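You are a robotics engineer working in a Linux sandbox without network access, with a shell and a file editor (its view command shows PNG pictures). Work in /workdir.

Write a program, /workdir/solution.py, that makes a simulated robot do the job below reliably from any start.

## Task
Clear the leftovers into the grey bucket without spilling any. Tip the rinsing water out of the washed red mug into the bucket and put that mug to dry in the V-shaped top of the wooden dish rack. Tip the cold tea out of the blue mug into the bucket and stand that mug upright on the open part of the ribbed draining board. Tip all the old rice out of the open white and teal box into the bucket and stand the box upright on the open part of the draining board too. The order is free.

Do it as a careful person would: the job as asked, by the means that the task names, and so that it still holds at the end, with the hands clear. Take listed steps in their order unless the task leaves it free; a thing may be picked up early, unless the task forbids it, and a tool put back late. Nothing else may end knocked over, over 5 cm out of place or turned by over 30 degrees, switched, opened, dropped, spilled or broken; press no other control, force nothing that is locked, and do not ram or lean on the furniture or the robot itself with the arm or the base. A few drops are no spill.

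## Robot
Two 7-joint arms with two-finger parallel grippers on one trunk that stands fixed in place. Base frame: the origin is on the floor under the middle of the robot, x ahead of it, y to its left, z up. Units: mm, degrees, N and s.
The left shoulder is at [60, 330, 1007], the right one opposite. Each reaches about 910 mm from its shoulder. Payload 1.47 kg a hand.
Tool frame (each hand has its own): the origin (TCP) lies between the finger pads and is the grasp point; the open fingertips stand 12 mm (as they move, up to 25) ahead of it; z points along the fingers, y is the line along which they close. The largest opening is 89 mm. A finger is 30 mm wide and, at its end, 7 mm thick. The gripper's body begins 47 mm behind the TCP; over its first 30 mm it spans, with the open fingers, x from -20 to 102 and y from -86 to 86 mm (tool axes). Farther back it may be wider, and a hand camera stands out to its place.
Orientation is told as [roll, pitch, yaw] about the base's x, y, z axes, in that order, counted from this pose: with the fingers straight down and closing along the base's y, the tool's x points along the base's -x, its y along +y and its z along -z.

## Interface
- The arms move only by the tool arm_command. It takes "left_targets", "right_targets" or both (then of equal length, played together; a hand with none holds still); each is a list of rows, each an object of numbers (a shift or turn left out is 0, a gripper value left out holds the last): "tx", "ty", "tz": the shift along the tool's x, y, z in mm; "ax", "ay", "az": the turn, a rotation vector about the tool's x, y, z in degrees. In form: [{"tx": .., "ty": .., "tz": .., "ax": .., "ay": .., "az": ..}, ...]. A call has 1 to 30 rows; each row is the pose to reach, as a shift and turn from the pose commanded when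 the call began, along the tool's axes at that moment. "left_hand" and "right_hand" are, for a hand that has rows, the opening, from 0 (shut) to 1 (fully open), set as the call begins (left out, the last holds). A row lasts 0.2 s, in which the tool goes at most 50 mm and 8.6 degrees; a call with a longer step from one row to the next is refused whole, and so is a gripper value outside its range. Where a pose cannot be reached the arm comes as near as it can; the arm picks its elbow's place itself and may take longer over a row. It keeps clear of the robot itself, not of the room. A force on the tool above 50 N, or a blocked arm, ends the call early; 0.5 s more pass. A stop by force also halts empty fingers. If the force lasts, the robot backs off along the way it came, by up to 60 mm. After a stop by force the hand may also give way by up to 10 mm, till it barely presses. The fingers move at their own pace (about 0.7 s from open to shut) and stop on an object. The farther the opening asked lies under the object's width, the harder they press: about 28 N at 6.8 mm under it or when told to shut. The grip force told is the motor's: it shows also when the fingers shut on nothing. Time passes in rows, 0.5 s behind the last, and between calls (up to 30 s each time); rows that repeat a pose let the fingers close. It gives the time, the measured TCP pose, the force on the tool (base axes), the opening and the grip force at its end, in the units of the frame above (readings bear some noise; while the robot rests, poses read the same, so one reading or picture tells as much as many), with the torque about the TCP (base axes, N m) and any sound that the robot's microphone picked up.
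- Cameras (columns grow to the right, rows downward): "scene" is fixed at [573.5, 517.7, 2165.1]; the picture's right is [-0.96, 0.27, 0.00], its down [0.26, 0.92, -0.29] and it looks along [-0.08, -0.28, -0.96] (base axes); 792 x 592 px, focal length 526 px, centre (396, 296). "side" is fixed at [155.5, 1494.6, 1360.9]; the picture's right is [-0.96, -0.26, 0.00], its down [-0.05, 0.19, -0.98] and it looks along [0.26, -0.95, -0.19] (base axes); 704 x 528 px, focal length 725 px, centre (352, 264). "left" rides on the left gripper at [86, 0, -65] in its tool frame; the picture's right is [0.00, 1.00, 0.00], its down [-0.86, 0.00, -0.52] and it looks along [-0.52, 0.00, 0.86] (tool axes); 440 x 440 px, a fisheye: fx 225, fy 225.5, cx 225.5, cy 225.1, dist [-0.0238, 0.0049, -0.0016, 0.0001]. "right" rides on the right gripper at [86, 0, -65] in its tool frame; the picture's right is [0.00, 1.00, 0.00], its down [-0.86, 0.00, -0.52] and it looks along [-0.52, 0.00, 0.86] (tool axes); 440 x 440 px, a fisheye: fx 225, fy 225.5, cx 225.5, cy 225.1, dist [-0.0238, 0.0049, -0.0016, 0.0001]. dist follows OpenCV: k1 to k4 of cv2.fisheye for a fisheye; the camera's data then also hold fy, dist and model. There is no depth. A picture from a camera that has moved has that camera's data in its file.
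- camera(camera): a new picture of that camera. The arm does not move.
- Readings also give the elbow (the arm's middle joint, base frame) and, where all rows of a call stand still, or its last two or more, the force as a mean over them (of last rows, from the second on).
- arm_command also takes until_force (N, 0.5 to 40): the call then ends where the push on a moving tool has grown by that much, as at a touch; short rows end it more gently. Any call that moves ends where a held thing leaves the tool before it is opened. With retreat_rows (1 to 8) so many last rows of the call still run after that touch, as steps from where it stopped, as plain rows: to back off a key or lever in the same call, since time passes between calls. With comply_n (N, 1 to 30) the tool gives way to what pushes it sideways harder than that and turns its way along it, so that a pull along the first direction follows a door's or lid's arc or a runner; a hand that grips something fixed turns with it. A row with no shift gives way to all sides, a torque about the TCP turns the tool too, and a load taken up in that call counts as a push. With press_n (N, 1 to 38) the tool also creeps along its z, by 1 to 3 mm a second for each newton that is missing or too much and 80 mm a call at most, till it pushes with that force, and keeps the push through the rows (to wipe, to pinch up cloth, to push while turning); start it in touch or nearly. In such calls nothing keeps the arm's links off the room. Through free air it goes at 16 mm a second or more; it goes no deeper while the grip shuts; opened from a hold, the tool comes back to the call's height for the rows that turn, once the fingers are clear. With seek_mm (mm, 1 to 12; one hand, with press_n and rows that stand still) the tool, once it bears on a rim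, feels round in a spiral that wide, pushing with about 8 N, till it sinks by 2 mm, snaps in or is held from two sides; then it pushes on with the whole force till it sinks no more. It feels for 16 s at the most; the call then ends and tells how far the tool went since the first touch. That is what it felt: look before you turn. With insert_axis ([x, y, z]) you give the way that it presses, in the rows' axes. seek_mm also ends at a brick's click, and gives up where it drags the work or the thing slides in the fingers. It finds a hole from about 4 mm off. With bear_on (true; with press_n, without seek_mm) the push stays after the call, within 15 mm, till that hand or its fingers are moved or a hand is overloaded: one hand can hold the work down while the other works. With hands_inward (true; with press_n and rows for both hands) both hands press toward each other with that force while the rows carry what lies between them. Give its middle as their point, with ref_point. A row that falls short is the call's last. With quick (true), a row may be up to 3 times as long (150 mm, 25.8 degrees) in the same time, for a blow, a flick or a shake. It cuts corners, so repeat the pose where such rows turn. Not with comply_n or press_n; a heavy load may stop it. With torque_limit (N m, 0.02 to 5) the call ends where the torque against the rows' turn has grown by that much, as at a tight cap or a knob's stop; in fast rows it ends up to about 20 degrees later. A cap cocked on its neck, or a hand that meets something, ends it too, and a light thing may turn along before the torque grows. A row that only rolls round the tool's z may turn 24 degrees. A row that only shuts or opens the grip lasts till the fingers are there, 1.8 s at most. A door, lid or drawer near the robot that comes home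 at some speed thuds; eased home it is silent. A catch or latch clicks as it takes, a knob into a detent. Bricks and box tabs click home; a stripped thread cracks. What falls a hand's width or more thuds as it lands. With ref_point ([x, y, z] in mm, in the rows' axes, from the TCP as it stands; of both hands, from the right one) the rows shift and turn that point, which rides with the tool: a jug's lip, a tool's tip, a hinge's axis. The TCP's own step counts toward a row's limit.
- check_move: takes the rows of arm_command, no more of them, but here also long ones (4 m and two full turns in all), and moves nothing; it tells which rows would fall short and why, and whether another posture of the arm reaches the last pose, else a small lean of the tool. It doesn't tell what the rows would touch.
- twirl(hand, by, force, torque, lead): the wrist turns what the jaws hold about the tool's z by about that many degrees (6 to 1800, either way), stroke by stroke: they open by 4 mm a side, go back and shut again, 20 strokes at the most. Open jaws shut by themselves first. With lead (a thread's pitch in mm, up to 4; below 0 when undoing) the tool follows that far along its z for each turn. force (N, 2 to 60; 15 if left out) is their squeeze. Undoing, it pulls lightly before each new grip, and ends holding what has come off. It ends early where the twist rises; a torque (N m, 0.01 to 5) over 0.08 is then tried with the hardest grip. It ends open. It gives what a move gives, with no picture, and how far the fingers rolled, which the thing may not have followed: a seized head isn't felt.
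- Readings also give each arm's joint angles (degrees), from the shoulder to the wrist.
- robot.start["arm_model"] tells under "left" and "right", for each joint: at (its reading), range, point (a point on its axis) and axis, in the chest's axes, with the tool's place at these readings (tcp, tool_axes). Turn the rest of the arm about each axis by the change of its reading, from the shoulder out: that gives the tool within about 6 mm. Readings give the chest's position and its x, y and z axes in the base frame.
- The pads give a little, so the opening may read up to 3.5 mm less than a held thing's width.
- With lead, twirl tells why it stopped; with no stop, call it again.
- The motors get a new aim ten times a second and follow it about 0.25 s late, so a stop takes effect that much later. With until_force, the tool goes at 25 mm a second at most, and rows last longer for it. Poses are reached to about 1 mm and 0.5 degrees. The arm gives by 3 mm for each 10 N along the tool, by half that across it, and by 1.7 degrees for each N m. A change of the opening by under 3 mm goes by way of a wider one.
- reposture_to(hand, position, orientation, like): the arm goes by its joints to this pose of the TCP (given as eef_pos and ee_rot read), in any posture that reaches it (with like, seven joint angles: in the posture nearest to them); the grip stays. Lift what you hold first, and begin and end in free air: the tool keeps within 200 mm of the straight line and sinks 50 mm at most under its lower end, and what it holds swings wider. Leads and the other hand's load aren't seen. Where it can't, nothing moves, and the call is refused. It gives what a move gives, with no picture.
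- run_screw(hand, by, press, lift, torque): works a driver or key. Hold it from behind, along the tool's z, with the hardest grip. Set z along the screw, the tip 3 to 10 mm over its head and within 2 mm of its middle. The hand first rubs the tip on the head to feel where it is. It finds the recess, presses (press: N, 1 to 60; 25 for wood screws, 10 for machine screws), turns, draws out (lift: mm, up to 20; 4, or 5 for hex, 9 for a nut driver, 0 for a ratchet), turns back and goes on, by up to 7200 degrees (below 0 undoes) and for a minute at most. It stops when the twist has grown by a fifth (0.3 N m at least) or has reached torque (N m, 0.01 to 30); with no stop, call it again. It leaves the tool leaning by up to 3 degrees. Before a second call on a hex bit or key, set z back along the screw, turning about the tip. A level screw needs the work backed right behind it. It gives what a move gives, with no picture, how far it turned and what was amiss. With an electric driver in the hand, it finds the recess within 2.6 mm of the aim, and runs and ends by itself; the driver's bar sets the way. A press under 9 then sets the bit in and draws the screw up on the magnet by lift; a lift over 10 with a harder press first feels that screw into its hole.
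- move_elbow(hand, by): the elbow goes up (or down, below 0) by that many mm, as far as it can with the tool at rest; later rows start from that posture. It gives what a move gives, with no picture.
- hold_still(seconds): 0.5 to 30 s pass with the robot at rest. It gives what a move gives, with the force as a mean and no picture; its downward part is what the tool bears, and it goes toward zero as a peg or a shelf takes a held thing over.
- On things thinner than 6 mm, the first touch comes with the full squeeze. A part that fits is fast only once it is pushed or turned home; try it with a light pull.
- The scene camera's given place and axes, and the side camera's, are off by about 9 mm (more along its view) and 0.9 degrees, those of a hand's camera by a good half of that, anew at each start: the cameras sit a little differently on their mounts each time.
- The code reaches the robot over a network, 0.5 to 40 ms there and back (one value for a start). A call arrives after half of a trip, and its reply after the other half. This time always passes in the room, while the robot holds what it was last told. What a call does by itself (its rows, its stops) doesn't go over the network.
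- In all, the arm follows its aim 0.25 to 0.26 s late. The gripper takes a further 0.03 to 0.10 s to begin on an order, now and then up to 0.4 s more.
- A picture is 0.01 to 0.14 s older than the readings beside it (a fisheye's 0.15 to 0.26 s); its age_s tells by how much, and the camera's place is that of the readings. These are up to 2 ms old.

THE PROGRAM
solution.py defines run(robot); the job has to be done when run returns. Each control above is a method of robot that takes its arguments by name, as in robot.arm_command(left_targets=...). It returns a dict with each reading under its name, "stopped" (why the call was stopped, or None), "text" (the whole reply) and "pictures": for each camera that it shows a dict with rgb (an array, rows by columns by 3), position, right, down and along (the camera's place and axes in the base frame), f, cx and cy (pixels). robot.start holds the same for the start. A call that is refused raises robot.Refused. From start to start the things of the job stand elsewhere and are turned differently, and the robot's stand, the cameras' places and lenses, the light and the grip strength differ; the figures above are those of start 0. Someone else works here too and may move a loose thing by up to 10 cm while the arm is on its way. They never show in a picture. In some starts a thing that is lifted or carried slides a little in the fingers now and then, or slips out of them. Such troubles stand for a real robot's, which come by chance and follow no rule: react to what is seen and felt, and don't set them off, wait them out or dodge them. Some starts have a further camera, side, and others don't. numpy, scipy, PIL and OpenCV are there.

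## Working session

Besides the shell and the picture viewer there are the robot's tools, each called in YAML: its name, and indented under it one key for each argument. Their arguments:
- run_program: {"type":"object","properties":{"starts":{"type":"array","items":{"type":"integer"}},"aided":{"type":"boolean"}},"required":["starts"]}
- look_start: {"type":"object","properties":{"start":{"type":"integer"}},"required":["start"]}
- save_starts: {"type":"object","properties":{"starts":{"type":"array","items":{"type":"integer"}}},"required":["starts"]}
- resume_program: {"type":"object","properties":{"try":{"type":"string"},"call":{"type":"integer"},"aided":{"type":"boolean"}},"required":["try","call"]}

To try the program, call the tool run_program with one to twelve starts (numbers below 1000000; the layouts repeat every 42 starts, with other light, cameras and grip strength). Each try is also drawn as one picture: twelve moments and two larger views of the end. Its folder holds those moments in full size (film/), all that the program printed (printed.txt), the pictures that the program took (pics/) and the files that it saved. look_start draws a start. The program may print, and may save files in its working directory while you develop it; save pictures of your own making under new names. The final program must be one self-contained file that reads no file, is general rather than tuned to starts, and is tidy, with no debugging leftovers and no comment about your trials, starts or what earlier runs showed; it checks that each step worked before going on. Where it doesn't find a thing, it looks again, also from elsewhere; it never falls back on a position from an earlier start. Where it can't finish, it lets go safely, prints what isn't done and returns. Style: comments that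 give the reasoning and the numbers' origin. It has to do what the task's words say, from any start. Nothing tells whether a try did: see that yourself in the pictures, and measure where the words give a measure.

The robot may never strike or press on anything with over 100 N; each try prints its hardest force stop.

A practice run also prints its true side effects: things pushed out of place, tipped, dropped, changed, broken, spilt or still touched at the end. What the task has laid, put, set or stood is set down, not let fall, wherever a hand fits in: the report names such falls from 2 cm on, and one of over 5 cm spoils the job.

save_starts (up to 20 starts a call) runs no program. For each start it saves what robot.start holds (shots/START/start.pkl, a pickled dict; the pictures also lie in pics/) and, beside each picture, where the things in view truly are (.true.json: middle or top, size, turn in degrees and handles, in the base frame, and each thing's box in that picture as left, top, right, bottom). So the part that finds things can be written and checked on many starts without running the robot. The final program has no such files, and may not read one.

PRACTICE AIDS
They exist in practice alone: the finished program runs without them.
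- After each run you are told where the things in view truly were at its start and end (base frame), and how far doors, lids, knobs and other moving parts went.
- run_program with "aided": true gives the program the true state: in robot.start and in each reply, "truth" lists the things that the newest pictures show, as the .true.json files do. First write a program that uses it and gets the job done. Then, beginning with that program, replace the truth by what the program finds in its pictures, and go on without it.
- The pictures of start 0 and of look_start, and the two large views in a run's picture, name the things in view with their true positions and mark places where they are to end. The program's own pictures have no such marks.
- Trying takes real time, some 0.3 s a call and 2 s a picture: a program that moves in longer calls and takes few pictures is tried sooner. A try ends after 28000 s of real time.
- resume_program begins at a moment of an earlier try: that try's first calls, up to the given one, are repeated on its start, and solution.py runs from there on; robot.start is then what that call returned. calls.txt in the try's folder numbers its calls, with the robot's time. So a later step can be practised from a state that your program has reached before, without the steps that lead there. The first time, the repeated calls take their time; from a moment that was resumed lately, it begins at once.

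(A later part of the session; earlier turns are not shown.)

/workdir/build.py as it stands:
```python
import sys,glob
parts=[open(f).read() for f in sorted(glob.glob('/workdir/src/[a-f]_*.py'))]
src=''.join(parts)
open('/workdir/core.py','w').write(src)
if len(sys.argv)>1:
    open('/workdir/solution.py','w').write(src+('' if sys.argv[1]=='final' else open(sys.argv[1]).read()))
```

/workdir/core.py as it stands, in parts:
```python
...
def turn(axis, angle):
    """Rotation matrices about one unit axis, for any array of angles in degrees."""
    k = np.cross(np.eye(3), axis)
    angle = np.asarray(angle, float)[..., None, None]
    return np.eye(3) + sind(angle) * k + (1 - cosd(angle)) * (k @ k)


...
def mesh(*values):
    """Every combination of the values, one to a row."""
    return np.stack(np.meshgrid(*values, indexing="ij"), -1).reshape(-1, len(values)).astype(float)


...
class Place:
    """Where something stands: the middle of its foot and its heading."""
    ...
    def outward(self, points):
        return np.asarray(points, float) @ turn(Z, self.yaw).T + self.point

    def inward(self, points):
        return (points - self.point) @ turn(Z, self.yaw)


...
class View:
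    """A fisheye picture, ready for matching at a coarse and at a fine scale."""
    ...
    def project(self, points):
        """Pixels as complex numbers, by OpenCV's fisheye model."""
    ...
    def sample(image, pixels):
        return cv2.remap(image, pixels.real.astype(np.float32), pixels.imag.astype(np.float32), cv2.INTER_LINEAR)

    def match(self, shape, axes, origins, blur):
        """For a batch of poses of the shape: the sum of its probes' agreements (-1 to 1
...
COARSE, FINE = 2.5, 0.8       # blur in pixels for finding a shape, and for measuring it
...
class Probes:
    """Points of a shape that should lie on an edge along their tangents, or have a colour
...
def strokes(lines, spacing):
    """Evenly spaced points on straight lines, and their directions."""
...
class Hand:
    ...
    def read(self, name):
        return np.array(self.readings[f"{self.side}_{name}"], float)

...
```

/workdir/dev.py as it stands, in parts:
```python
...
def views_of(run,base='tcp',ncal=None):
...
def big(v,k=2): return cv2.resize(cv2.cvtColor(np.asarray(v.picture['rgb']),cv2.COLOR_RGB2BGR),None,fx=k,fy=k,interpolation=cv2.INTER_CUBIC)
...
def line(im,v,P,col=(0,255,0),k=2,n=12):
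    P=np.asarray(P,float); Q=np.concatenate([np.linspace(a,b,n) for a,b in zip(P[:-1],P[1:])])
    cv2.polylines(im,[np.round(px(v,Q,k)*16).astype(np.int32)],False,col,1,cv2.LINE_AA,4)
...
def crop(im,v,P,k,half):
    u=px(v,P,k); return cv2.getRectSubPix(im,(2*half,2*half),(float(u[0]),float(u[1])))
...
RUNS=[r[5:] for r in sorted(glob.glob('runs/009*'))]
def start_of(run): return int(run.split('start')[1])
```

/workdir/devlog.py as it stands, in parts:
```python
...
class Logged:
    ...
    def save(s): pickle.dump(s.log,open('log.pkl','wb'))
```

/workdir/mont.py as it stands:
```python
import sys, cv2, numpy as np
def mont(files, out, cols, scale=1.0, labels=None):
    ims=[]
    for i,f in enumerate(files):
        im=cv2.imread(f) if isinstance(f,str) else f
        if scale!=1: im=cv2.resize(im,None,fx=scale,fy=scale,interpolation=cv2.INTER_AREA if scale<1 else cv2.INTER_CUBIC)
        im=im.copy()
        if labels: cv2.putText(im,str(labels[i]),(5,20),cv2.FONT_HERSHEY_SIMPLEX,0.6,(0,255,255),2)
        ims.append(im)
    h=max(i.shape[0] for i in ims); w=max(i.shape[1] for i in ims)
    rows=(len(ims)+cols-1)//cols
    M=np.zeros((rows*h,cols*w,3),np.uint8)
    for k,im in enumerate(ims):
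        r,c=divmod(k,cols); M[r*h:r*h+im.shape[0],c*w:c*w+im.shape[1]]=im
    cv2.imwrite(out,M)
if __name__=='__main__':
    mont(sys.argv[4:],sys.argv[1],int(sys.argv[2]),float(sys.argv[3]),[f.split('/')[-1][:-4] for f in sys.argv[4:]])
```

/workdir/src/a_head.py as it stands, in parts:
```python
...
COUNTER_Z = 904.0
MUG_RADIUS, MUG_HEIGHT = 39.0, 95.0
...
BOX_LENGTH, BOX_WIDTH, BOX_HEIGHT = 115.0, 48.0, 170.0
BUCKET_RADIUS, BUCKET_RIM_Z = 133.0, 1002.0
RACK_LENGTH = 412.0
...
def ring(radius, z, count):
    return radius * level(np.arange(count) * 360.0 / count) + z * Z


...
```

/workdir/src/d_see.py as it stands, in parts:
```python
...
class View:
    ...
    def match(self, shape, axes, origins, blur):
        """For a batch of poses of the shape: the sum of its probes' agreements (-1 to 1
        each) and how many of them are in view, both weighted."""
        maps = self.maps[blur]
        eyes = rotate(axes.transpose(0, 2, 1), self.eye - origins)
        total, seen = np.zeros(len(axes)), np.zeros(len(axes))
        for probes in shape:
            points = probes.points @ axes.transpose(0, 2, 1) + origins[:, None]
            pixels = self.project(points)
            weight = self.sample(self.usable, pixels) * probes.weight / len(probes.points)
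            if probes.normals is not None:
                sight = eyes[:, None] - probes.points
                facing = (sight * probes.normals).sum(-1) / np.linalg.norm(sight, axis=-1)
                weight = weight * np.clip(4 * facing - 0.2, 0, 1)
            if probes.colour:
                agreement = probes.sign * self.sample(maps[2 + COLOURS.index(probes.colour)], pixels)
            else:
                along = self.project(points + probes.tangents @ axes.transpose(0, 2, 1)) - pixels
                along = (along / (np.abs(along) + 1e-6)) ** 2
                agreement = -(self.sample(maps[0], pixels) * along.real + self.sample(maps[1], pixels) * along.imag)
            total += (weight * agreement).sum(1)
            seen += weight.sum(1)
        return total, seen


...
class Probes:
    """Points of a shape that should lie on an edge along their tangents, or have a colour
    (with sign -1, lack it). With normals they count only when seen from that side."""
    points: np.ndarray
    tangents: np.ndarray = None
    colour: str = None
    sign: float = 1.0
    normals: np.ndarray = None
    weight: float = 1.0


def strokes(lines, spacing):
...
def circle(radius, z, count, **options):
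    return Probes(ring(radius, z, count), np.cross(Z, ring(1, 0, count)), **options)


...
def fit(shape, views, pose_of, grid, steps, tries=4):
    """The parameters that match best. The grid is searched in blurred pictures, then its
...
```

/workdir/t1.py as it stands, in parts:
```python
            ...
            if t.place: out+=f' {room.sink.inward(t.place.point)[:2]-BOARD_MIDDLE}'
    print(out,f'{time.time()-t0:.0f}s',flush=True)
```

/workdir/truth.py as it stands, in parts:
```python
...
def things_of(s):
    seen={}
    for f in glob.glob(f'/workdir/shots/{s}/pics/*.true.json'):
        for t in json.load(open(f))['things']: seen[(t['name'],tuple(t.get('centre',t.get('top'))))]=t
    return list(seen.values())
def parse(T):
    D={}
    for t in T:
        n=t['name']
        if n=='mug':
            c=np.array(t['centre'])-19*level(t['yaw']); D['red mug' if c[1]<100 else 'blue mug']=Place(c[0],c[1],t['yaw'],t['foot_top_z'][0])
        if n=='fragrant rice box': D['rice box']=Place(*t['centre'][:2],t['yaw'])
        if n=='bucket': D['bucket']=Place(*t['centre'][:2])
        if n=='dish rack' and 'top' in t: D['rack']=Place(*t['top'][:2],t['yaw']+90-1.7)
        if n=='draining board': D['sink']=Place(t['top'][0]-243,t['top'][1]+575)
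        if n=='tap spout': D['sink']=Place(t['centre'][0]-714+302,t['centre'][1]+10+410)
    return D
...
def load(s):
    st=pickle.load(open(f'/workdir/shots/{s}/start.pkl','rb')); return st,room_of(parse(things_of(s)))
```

View /workdir/v/a.png

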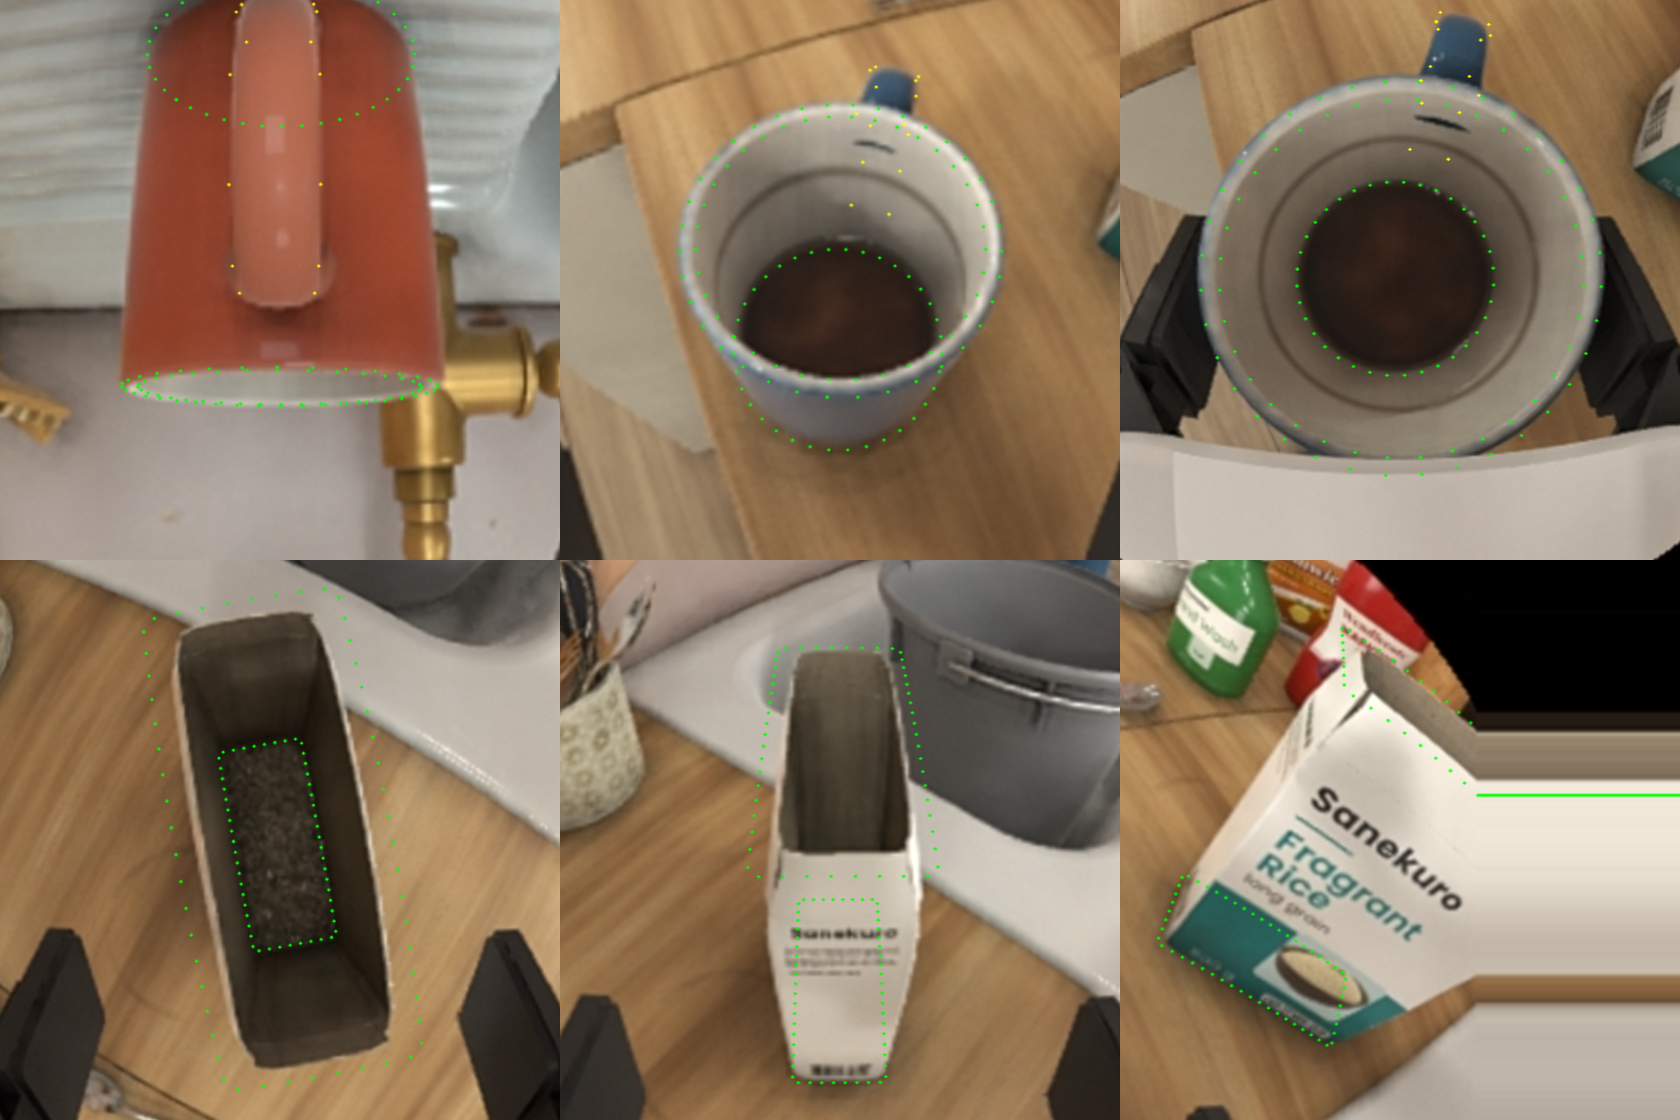

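```bash
cd /workdir && cat > t2.py <<'E'
from dev import *
O=[]
boards = (((0, 124), (132, 235)), ((0, 124), (-138, 277)), ((0, 135), (128, 5)),((0, 135), (-130, 5)), ((95, 35), (183, 73)))
def rk(v,R,k,c,half):
    im=big(v,k)
    for x in (-206,206):
        for a,b in boards: line(im,v,R.outward([(x,*a),(x,*b)]),k=k)
    for y,z in ((127,256),(-126,286),(191,82)): line(im,v,R.outward([(-206,y,z),(206,y,z)]),(0,255,255),k=k)
    return crop(im,v,R.outward(c),k,half)
V,sh=views_of('009_start11'); st,room=load(11)
O+=[rk(V[5],room.rack,3,(0,30,150),420),rk(V[6],room.rack,3,(-200,100,100),420)]
V,sh=views_of('008_start19'); st,room=load(19)
O+=[rk(V[34],room.rack,3.6,(0,100,150),420),rk(V[1],room.rack,3.6,(-30,100,120),420)]
mont(O,'v/a.png',2)
E
python3 t2.py; python3 - <<'E'
import sys; sys.path.insert(0,'/workdir')
from truth import *
for t in things_of(11):
    if 'rack' in t['name'] or 'bucket' in t['name'] or 'board' in t['name']: print({k:v for k,v in t.items() if k!='box'})
print(sorted({t['name'] for s in range(32) for t in things_of(s)}))
E
```

```text
{'name': 'bucket', 'centre': [520.0, 145.0, 869.0], 'size': [280.0, 276.0, 265.0], 'yaw': -3.0, 'tilt': 0, 'foot_top_z': [737.0, 1002.0]}
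{'name': 'dish rack', 'top': [571.0, -461.0, 1056.0], 'size': [200.0, 340.0], 'yaw': -90.0}
{'name': 'draining board', 'top': [495.0, -165.0, 905.0], 'size': [200.0, 250.0], 'yaw': -90.0}
{'name': 'bucket handle', 'centre': [513.0, 12.0, 975.0], 'handles': [[512.0, -1.0, 974.0]], 'moves': 'turns', 'axis': [1.0, -0.05, 0.0], 'pivot': [520.0, 145.0, 982.0], 'now': 93.0, 'shut_open': [93.0, -93.0]}
['bucket', 'bucket handle', 'cup shelf', 'dish rack', 'dish rack wing', 'draining board', 'fragrant rice box', 'mug', 'small whisk', 'table spoon', 'tap heat collar', 'tap lever', 'tap spout']
```

View /workdir/v/a.png

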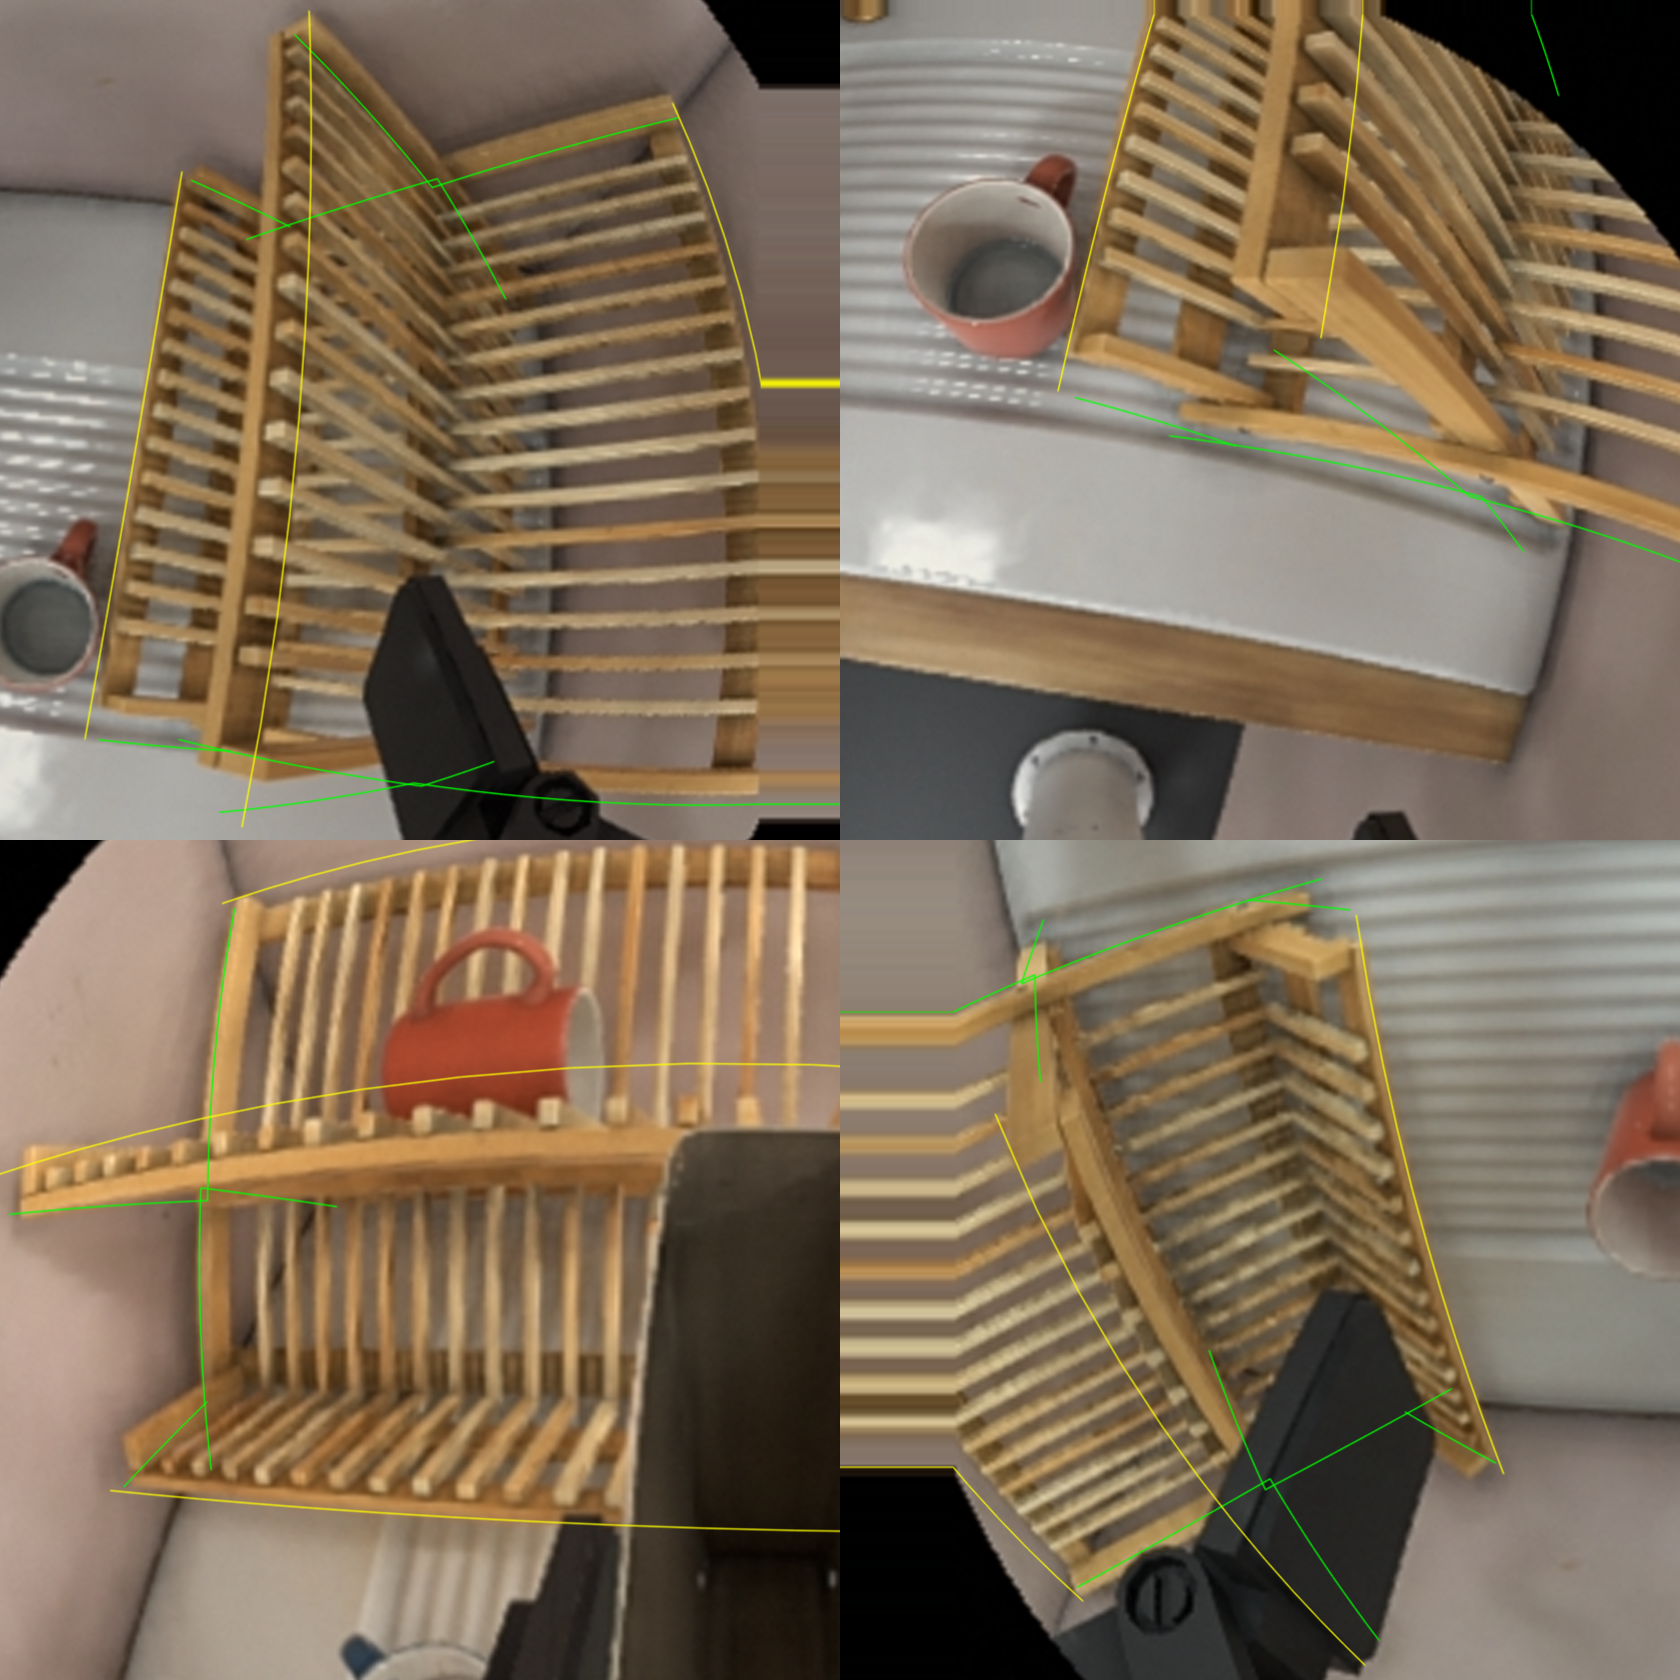

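```bash
cd /workdir && sed -i "s/t\['yaw'\]+90-1.7/t['yaw']+90/" truth.py && cat >> dev.py <<'E'
import os
def all_views(extra=True):
    """[(start, room, [(picture, eye, axes, side)])], cached"""
    if not os.path.exists('v/views.pkl'):
        D=[]
        for run in RUNS:
            V,sh=views_of(run); D.append((start_of(run),[(v.picture,v.eye,v.axes,v.side) for v in V]))
        pickle.dump(D,open('v/views.pkl','wb'))
    for s,L in pickle.load(open('v/views.pkl','rb')):
        V=[]
        for p,e,a,h in L: v=View(p,e,a); v.side=h; V.append(v)
        yield s,load(s)[1],V
E
cat > t2.py <<'E'
from dev import *
ys=np.arange(-160,215,1.);zs=np.arange(0,300,1.)
G=mesh([0],ys,zs); T=np.zeros(len(G)); N=T.copy(); W=T.copy()
sh=[Probes(*strokes([[(-180,0,0),(180,0,0)]],12))]; sw=[Probes(sh[0].points,colour='wood')]
for s,room,V in all_views():
    R=room.rack; A=np.tile(turn(Z,R.yaw),(3000,1,1)); O=R.outward(G)
    for i in (1,3,4,5,6):
        for b in range(0,len(G),3000):
            o=O[b:b+3000]; t,n=V[i].match(sh,A[:len(o)],o,FINE); T[b:b+3000]+=t; N[b:b+3000]+=n
M=(T/(N+3)).reshape(len(ys),len(zs)).T[::-1]
np.save('v/rackmap.npy',M)
im=cv2.applyColorMap(np.clip(M/M.max()*255,0,255).astype(np.uint8),cv2.COLORMAP_TURBO); im=cv2.resize(im,None,fx=3,fy=3,interpolation=cv2.INTER_CUBIC)
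for y in range(-150,215,50): cv2.putText(im,str(y),((y+160)*3,895),0,0.5,(255,255,255)); cv2.line(im,((y+160)*3+1,0),((y+160)*3+1,900),(128,128,128))
for z in range(0,300,50): cv2.putText(im,str(z),(0,(299-z)*3),0,0.5,(255,255,255)); cv2.line(im,(0,(299-z)*3+1),(1200,(299-z)*3+1),(128,128,128))
cv2.imwrite('v/a.png',im)
from scipy.ndimage import maximum_filter
P=np.argwhere((M==maximum_filter(M,5))&(M>0.12))
print(sorted([(round(M[r,c],2).item(),int(ys[c]),int(299-r)) for r,c in P],reverse=True)[:25])
E
time python3 t2.py
```

```text
[(0.4, 192, 81), (0.37, 142, 239), (0.34, 142, 231), (0.16, 38, 137), (0.13, 120, 209), (0.13, 0, 130), (0.13, -119, 283), (0.13, -129, 276), (0.12, 111, 202), (0.12, 107, 195)]
real	1m5.511s
user	1m3.351s
sys	0m0.931s
```

View /workdir/v/a.png

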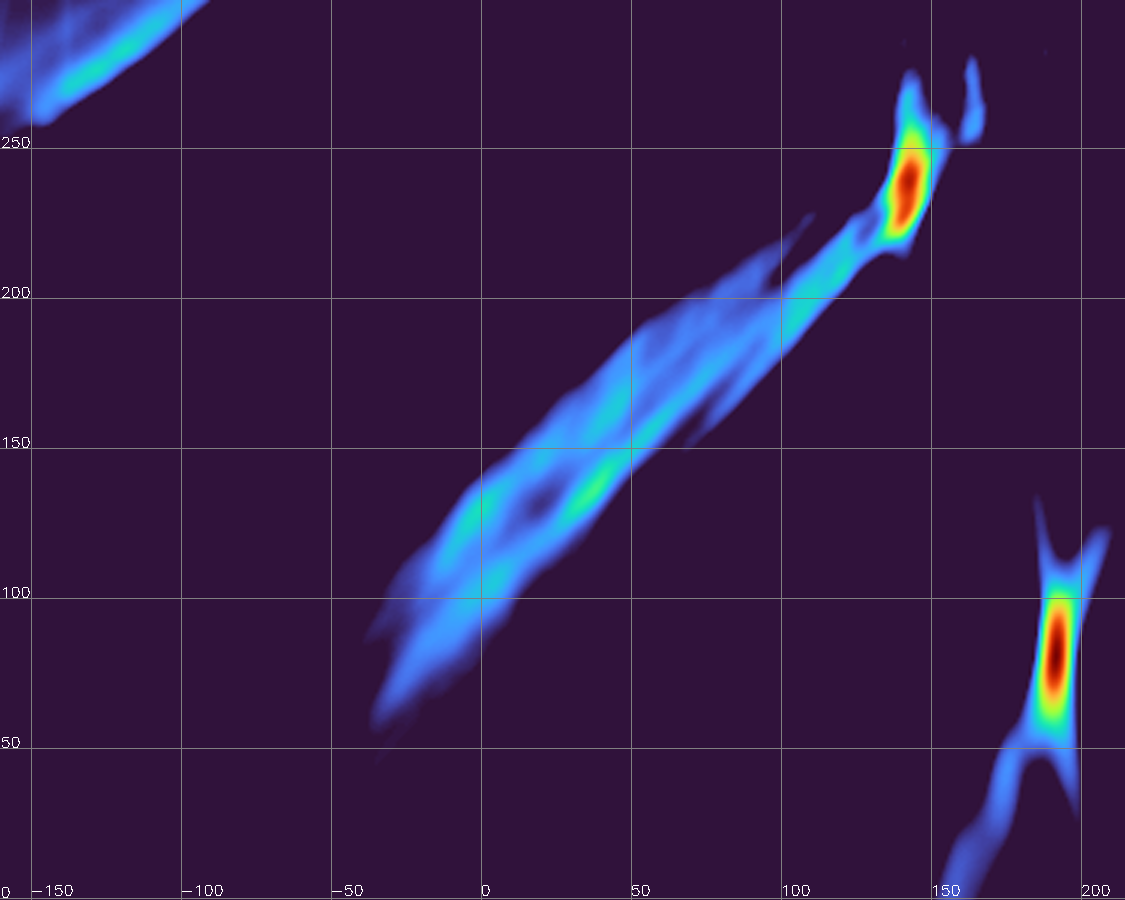

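```bash
cd /workdir && cat > t2.py <<'E'
from dev import *
def ortho(v,R,a,b,res=1.0):
    a,b=np.array(a,float),np.array(b,float); L=np.linalg.norm(b-a); d=(b-a)/L
    u,w=np.meshgrid(np.arange(-230,230,res),np.arange(-10,L+20,res))
    P=np.stack([u,a[0]+w*d[0],a[1]+w*d[1]],-1)
    im=View.sample(cv2.cvtColor(np.asarray(v.picture['rgb']),cv2.COLOR_RGB2BGR),v.project(R.outward(P)))
    for x in range(-200,201,100): cv2.line(im,(int((x+230)/res),0),(int((x+230)/res),im.shape[0]),(0,255,0))
    cv2.line(im,(0,int((L+10)/res)),(2000,int((L+10)/res)),(0,255,0));cv2.line(im,(0,int((10)/res)),(2000,int((10)/res)),(0,255,0))
    return im
O=[]
A={s:(room,V) for s,room,V in all_views() if s in (11,5)}
V8,_=views_of('008_start19'); r8=load(19)[1]
for v,room in ((A[11][1][5],A[11][0]),(A[5][1][5],A[5][0]),(V8[12],r8),(V8[34],r8)):
    O+=[ortho(v,room.rack,(0,138),(130,245),.8),ortho(v,room.rack,(0,138),(-130,276),.8),ortho(v,room.rack,(110,30),(192,81),.8)]
mont(O,'v/a.png',3)
E
python3 t2.py
```

```text
(no output)
```

View /workdir/v/a.png

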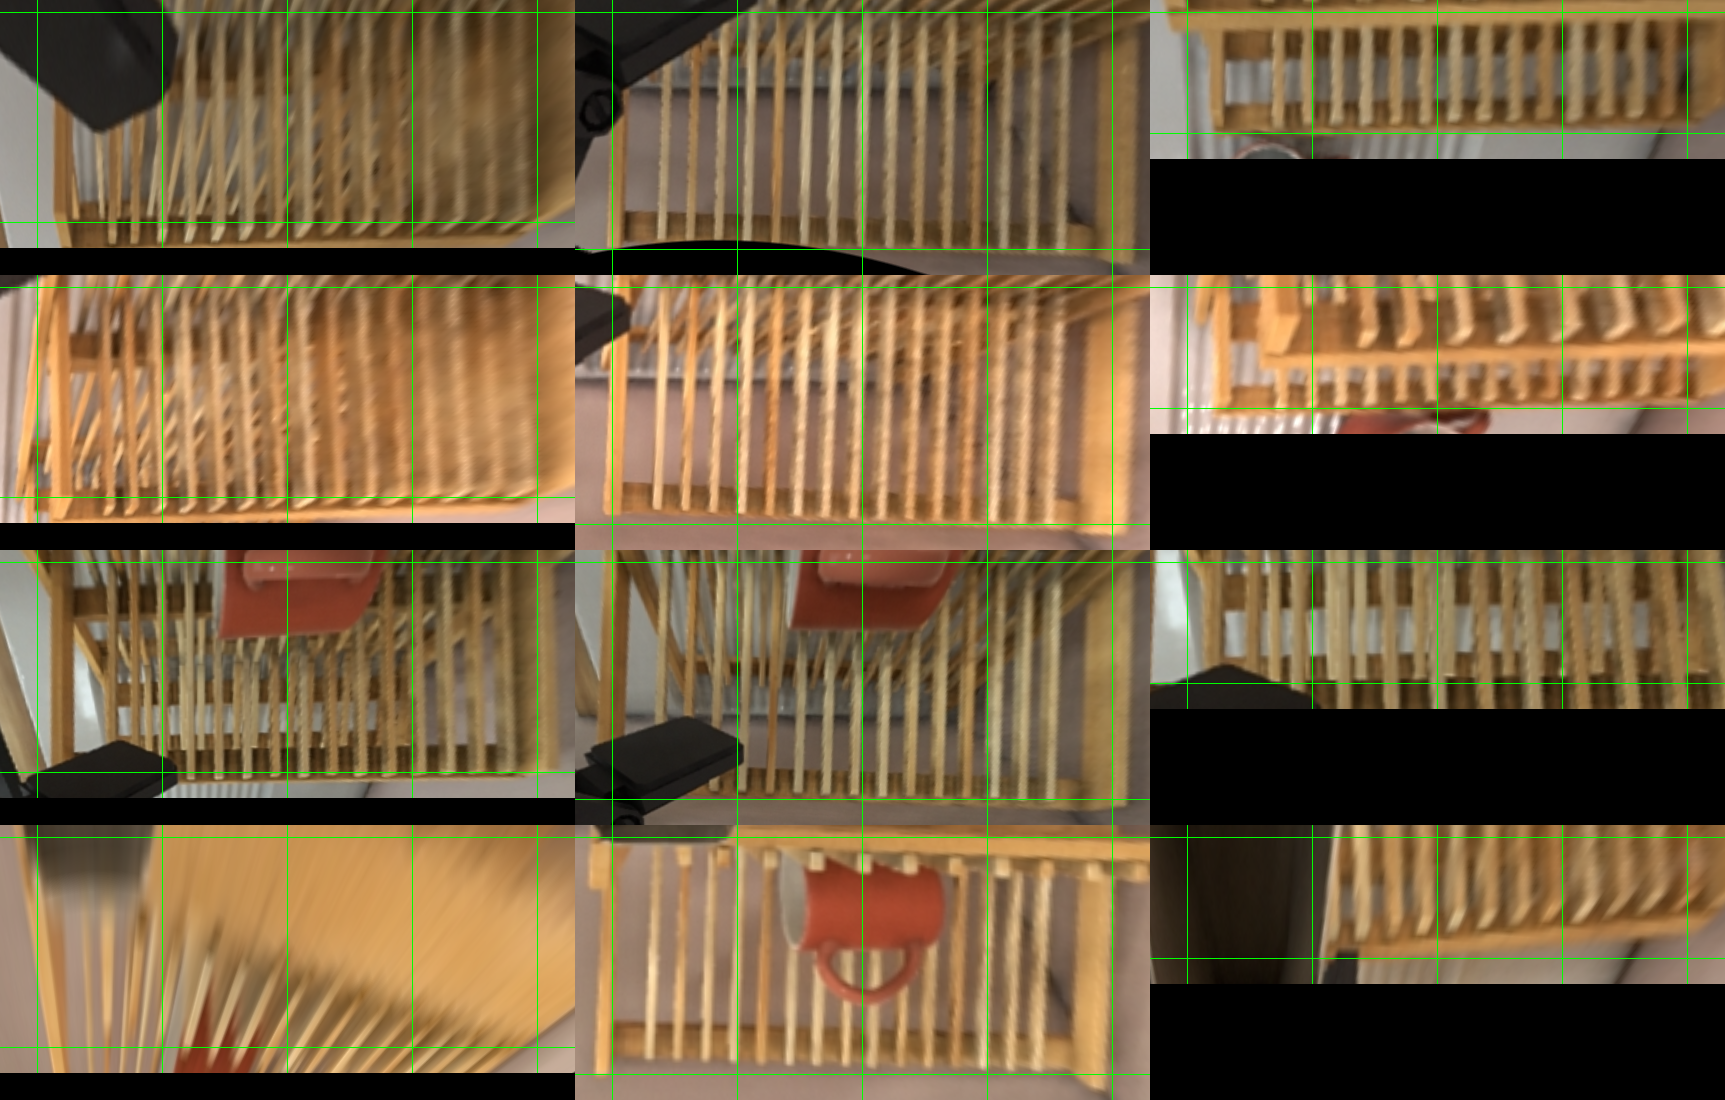

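```bash
cd /workdir && sed -i "s/t\['yaw'\]+90)/t['yaw']+90-1.7)/" truth.py && grep -n "dish rack" truth.py && cat > t2.py <<'E'
from dev import *
from scipy.optimize import minimize
from scipy.ndimage import maximum_filter
D=[(room.rack,V[i]) for s,room,V in all_views() for i in (1,3,4,5,6,7)]
V8,_=views_of('008_start19'); r8=load(19)[1]; D+=[(r8.rack,V8[i]) for i in (1,12,12,36,36,37,23,24)]*2
def ev(line,G,yaw=0):
    sh=[Probes(*strokes([line],10))]; T=np.zeros(len(G)); N=T.copy()
    for R,v in D:
        R=Place(R.x,R.y,R.yaw+yaw); t,n=v.match(sh,np.tile(turn(Z,R.yaw),(len(G),1,1)),R.outward(G),FINE); T+=t; N+=n
    return T/(N+3)
L=[(-170,0,0),(170,0,0)]
for yaw in (-1,-.5,0,.5,1): print(yaw,[ev(L,mesh([0],np.arange(y-5,y+6),np.arange(z-12,z+13,3)),yaw).max().round(3) for y,z in ((192,81),(142,235),(-129,276))])
O=[]
for y0,z0 in ((180,70),(135,230),(-125,270)):
    ys=np.arange(y0-35,y0+35);zs=np.arange(z0-35,z0+35); M=ev(L,mesh([0],ys,zs)).reshape(70,70).T[::-1]
    P=np.argwhere((M==maximum_filter(M,5))&(M>0.08)); print(sorted([(round(M[r,c],2).item(),int(ys[c]),int(zs[::-1][r])) for r,c in P],reverse=True)[:6])
def opt(name,f,p):
    r=minimize(lambda p:-ev(f(p),np.zeros((1,3)))[0],p,method='Nelder-Mead',options=dict(initial_simplex=np.vstack([p,p+3*np.eye(len(p))]),xatol=0.3,fatol=1e-3)); print(name,np.array(f(r.x)).round().tolist(),round(-r.fun,2))
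xs=np.arange(-225,226,1.)
for name,a,b in (('far',(-30,170),(-125,272)),('near',(35,165),(130,240)),('shelf',(140,58),(185,86))):
    e=ev([(0,*a),(0,*b)],mesh(xs,[0],[0])); print(name,[(int(x),round(100*k)) for x,k,m in zip(xs,e,maximum_filter(e,5)) if k==m and k>0.15])
E
time python3 t2.py
```

```text
16:        if n=='dish rack' and 'top' in t: D['rack']=Place(*t['top'][:2],t['yaw']+90-1.7)
-1 [np.float64(0.369), np.float64(0.427), np.float64(0.181)]
-0.5 [np.float64(0.399), np.float64(0.47), np.float64(0.177)]
0 [np.float64(0.406), np.float64(0.489), np.float64(0.171)]
0.5 [np.float64(0.396), np.float64(0.472), np.float64(0.165)]
1 [np.float64(0.374), np.float64(0.438), np.float64(0.162)]
[(0.41, 190, 79)]
[(0.49, 140, 241), (0.44, 144, 233), (0.17, 120, 220), (0.13, 128, 226), (0.13, 113, 200), (0.13, 110, 209)]
[(0.17, -128, 274), (0.17, -133, 274), (0.08, -160, 270)]
far [(-203, 32), (-191, 33), (-158, 49), (-135, 42), (-118, 50), (-113, 52), (-95, 56), (-90, 56), (-73, 45), (-67, 41), (-51, 52), (-45, 52), (-29, 50), (-22, 47), (-6, 48), (0, 47), (17, 48), (23, 46), (40, 46), (46, 46), (62, 55), (68, 53), (85, 48), (91, 46), (108, 59), (131, 57), (136, 55), (147, 49), (154, 57), (183, 44), (207, 28), (221, 46)]
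near [(-148, 25), (-142, 28), (-130, 27), (-122, 23), (-108, 31), (-101, 32), (-88, 29), (-78, 34), (-68, 27), (-61, 28), (-55, 30), (-46, 21), (-37, 29), (-31, 30), (-9, 30), (9, 35), (14, 37), (31, 31), (36, 30), (54, 33), (61, 35), (77, 31), (83, 32), (101, 33), (107, 35), (124, 35), (130, 36), (140, 32), (146, 31), (153, 30), (163, 28), (177, 38), (186, 36), (196, 37), (206, 33)]
shelf [(-224, 18), (-217, 20), (-206, 25), (-191, 37), (-141, 36), (-133, 42), (-119, 38), (-109, 42), (-96, 43), (-86, 42), (-73, 47), (-63, 41), (-49, 36), (-39, 34), (-26, 36), (-18, 34), (-3, 36), (7, 36), (21, 37), (30, 34), (44, 37), (52, 34), (68, 33), (90, 40), (99, 36), (113, 33), (121, 31), (135, 34), (145, 35), (159, 34), (182, 26)]
real	0m20.960s
user	0m19.934s
sys	0m1.984s
```

```bash
cd /workdir
python3 - <<'E'
s=open('src/d_see.py').read()
s=s.replace('''                weight = weight * np.clip(4 * facing - 0.2, 0, 1)
''','''                weight = weight * np.clip(1.5 - 6 * np.abs(facing) if probes.outline else 4 * facing - 0.2, 0, 1)
''')
s=s.replace('''(with sign -1, lack it). With normals they count only when seen from that side."""''','''(with sign -1, lack it). With normals they count only when seen from that side or, as
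    the outline of a round wall, when the sight grazes them."""''')
s=s.replace('''    weight: float = 1.0
''','''    weight: float = 1.0
    outline: bool = False
''')
s+='''

def wall(radius, heights, count, inside=False):
    """Points on a round wall, and their normals."""
    points = np.vstack([ring(radius, z, count) for z in heights])
    return dict(points=points, normals=points * (1, 1, 0) / (-radius if inside else radius))


def mug_shape(colour):
    """Glazed in its colour outside, and white on the rim and inside."""
    outline = wall(MUG_RADIUS, (25, 55, 80), 16)
    return [circle(MUG_RADIUS, MUG_HEIGHT - 1, 28, weight=2), circle(MUG_RADIUS - 3, MUG_HEIGHT, 20),
            Probes(**outline, tangents=np.tile(Z, (48, 1)), outline=True, weight=5),
            Probes(**wall(MUG_RADIUS, (30, 60, 84), 12), colour=colour, weight=4),
            Probes(**wall(MUG_RADIUS - 3, (84,), 12, inside=True), colour=colour, sign=-1)]


def handle_shape(colour):
    bow = np.array([(42, 0, 77), (54, 0, 79), (66, 0, 73), (72, 0, 60), (69, 0, 45), (58, 0, 30), (42, 0, 20)])
    points, tangents = strokes(np.stack([bow[:-1], bow[1:]], 1), 4)
    sides = np.vstack([points + 6.5 * Y, points - 6.5 * Y])
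    return [Probes(points, colour=colour), Probes(sides, np.vstack([tangents, tangents]), weight=0.7)]


def rectangle(length, width, z):
    corners = np.array([(1, 1, 0), (-1, 1, 0), (-1, -1, 0), (1, -1, 0)]) * (length / 2, width / 2, 0) + z * Z
    return np.stack([corners, np.roll(corners, -1, 0)], 1)


def box_shape():
    """White, with a teal band at the foot of its wide faces. The flaps lean in, so the dark
    opening is smaller than the body."""
    def faces(along, across, heights):
        wide = mesh(along, [-1, 1], heights)
        narrow = mesh([-1, 1], across, heights)
        return dict(points=np.vstack([wide, narrow]) * (BOX_LENGTH / 2, BOX_WIDTH / 2, 1),
                    normals=np.vstack([wide * Y, narrow * X]))
    foot, along = strokes(rectangle(BOX_LENGTH, BOX_WIDTH, 1), 14)
    corners = faces([-1, 1], [-1, 1], [25, 60, 95, 125])
    return [Probes(*strokes(rectangle(*BOX_MOUTH, BOX_HEIGHT - 1), 6), weight=3),
            Probes(foot, along, normals=np.cross(along, Z)),
            Probes(**corners, tangents=np.tile(Z, (32, 1)), weight=2),
            Probes(mesh(np.linspace(-42, 42, 6), [-10, 10], [BOX_HEIGHT]), colour="pale", sign=-1),
            Probes(**faces([-0.8, -0.3, 0.3, 0.8], [-0.5, 0.5], [135, 150]), colour="wood", sign=-1, weight=2),
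            Probes(**faces([-0.8, -0.4, 0, 0.4, 0.8], [], [12, 24]), colour="teal", weight=1.5)]


def sink_shape():
    """The white sink's front and left edges, against the wooden worktop."""
    def border(inset):
        return strokes([((inset, -950, 4), (inset, -inset, 4)), ((inset, -inset, 4), (420, -inset, 4))], 18)
    left = strokes([((10, 0, 4), (330, 0, 4))], 12)
    return [Probes(*border(0)), Probes(*left, weight=0.5), Probes(border(16)[0], colour="wood", sign=-1),
            Probes(border(-16)[0], colour="wood"), Probes(left[0] + 16 * Y, colour="wood", weight=0.5),
            Probes(left[0] - 16 * Y, colour="wood", sign=-1, weight=0.5)]


def bucket_shape():
    rim = BUCKET_RIM_Z - COUNTER_Z
    return [circle(BUCKET_RADIUS, rim, 60), circle(BUCKET_RADIUS - 6, rim, 60),
            Probes(ring(BUCKET_RADIUS - 30, rim, 24), colour="dark", weight=0.3)]


def rack_shape():
    """The outer edges of the rails, the frames at both ends, and free space round them."""
    def rails(*places):
        return strokes([((-175, y, z), (195, y, z)) for y, z in places], 14)

    def frames(x):
        return strokes([((x, -30, 168), (x, -125, 270))], 10)
    front = strokes([((-197, 110, 25), (-197, -120, 262)), ((-182, 25, 150), (-182, 130, 238))], 14)[0]
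    return [Probes(*rails((190, 79), (141, 238)), weight=3), Probes(*rails((-130, 274))),
            Probes(*frames(-203), weight=0.5), Probes(*frames(-191), weight=0.5), Probes(*frames(207), weight=0.3),
            Probes(rails((180, 75), (132, 234), (-120, 262))[0], colour="wood"),
            Probes(front, colour="wood", weight=0.5),
            Probes(rails((204, 79), (-145, 290))[0], colour="wood", sign=-1),
            Probes(np.vstack([frames(-222)[0], frames(232)[0]]), colour="wood", sign=-1, weight=0.5)]


def search(shape, views, middle, half, step, yaws, yaw_step=0.0):
    """The best place for a shape on the worktop, within a rectangle and among the headings."""
    grid = mesh(*(m + np.arange(-(h // step), h // step + 1) * step for m, h in zip(middle, half)), yaws)
    found, score, seen = fit(shape, views, upright, grid, (step, step, yaw_step))
    return Place(*found), score, seen
'''
open('src/d_see.py','w').write(s)
s=open('src/a_head.py').read()
s=s.replace('''BUCKET_RADIUS,''','''BOX_MOUTH = (105.0, 36.0)
BUCKET_RADIUS,''')
open('src/a_head.py','w').write(s)
E
python3 build.py; cat > t2.py <<'E'
from dev import *
import time
for s,room,V in all_views():
    K=room.sink; out=f'{s:2d}'
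    def rep(n,r,P,m=360):
        global out
        out+=f' | {n} {r[0].x-P.x:4.1f} {r[0].y-P.y:4.1f} {(r[0].yaw-P.yaw+m/2)%m-m/2:4.1f} s{r[1]:.2f} v{r[2]:.1f}'
    t0=time.time(); V=V[2:]
    rep('sink',search(sink_shape(),V,(300,410),(130,130),12,np.arange(-6,7,2),2),K)
    rep('buck',search(bucket_shape(),V,K.outward((270,-265,0))[:2],(80,80),8,[0]),room.bucket)
    rep('rack',search(rack_shape(),V[:5],K.outward((310,-850,0))[:2],(110,110),10,np.arange(-30,31,3),3),room.rack)
    print(out); out='  '
    red,box,blue=room.things
    rep('red',search(mug_shape('red'),V,K.outward((243,-575,0))[:2],(220,200),8,[0]),Place(red.place.x,red.place.y))
    rep('blue',search(mug_shape('blue'),V,K.outward((140,140,0))[:2],(230,200),8,[0]),Place(blue.place.x,blue.place.y))
    rep('box',search(box_shape(),[V[0],V[6],V[7]],K.outward((140,140,0))[:2],(230,200),10,np.arange(0,180,12),12),box.place,180)
    print(out,f'{time.time()-t0:.0f}s')
E
python3 t2.py
```

```text
 0 | sink  1.2 -0.8  0.1 s0.86 v6.4 | buck -8.4  1.0  0.0 s0.38 v6.0 | rack  1.7  1.0  0.9 s0.62 v2.3
   | red -0.8  5.1  0.0 s0.53 v2.1 | blue  1.4  2.7  0.0 s0.40 v1.8 | box  1.5  2.7  1.0 s0.39 v1.3 19s
11 | sink  4.1  1.4  0.2 s0.80 v6.1 | buck -6.6  5.4  0.0 s0.33 v6.6 | rack  3.5 -1.5  0.2 s0.56 v2.0
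   | red  5.0  0.5  0.0 s0.43 v2.8 | blue -1.2  1.1  0.0 s0.43 v2.1 | box -1.5  2.3  0.6 s0.43 v1.2 22s
12 | sink  0.8 -2.4  0.1 s0.74 v6.3 | buck -9.0  1.0  0.0 s0.39 v6.5 | rack  0.3 -1.0  0.6 s0.59 v2.2
   | red  0.5  1.6  0.0 s0.51 v2.5 | blue -0.1  0.1  0.0 s0.41 v1.9 | box -2.3  0.5 -0.6 s0.63 v1.4 19s
17 | sink  3.4 -1.4  0.0 s0.86 v6.4 | buck -7.4 -2.0  0.0 s0.38 v6.3 | rack -0.3 -2.2  0.3 s0.62 v2.3
   | red  1.3 -1.0  0.0 s0.50 v2.3 | blue  0.5  1.4  0.0 s0.33 v1.8 | box  1.5  0.3 -0.4 s0.40 v1.3 17s
28 | sink  5.0  1.0 -0.1 s0.70 v6.1 | buck -7.0  2.6  0.0 s0.36 v6.6 | rack -1.5  0.0  0.8 s0.58 v2.3
   | red  0.4  1.4  0.0 s0.47 v2.5 | blue  3.4  0.1  0.0 s0.36 v1.9 | box  1.7  0.2  0.0 s0.60 v1.4 18s
 5 | sink  7.8  1.6  0.0 s0.76 v6.4 | buck -3.4  4.0  0.0 s0.36 v5.9 | rack -0.7 -0.3  0.4 s0.55 v2.4
   | red  5.4 -0.2  0.0 s0.48 v1.9 | blue  2.0  3.2  0.0 s0.38 v2.0 | box  2.0  3.5  1.0 s0.49 v1.5 11s
 7 | sink  2.8 -0.6  0.1 s0.83 v6.3 | buck -9.0  2.4  0.0 s0.41 v6.2 | rack  1.4 -0.5  0.1 s0.57 v2.3
   | red  1.9  0.9  0.0 s0.48 v2.0 | blue -1.6  0.4  0.0 s0.34 v1.4 | box -0.3 -0.2  0.6 s0.40 v1.5 10s
 8 | sink  4.4 -0.6 -0.2 s0.79 v6.4 | buck -8.4  3.0  0.0 s0.40 v6.4 | rack -0.2  0.3  0.6 s0.58 v2.3
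   | red  1.9  2.4  0.0 s0.45 v3.0 | blue  1.0 -0.5  0.0 s0.39 v1.8 | box  5.0 -1.5  0.6 s0.40 v1.4 11s
```

```bash
cd /workdir && cat > t2.py <<'E'
from dev import *
posts=[(433,87,60,135),(450,80,75,270),(468,175,28,200),(383,255,50,228),(286,310,40,170)]
def dr(v,K,k,half,c):
    im=big(v,k)
    for x,y,r,h in posts:
        for z in (0,h): line(im,v,K.outward(np.vstack([ring(r,z,24),ring(r,z,24)[:1]])+(x,y,0)),(0,255,0) if z else (0,255,255),k,2)
    return crop(im,v,K.outward(c),k,half)
A={s:(room,V) for s,room,V in all_views() if s in (11,8,17)}
V8,_=views_of('008_start19'); r8=load(19)[1]
O=[dr(v,r.sink,2.4,280,c) for v,r,c in ((A[11][1][8],A[11][0],(360,190,100)),(A[17][1][8],A[17][0],(360,190,100)),(A[8][1][2],A[8][0],(330,190,50)),(V8[26],r8,(360,150,100)),(V8[28],r8,(360,150,100)),(V8[15],r8,(280,330,50)))]
mont(O,'v/a.png',3)
for s in (8,17): r=A[s][0]; print(s,[(t.name,r.sink.inward(t.place.point),t.place.yaw) for t in r.things],r.sink)
E
python3 t2.py
```

```text
8 [('red mug', array([ 163.1, -577. ,    0. ]), 43.0), ('rice box', array([252., 196.,   0.]), 154.0), ('blue mug', array([ 52.6, 134. ,   0. ]), -168.0)] Place(x=302.0, y=410.0, yaw=0.0, z=904.0)
17 [('red mug', array([ 319.7, -527. ,    0. ]), -89.0), ('rice box', array([269., 195.,   0.]), -82.0), ('blue mug', array([ 55.9, 112.2,   0. ]), 118.0)] Place(x=302.0, y=460.0, yaw=0.0, z=904.0)
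```

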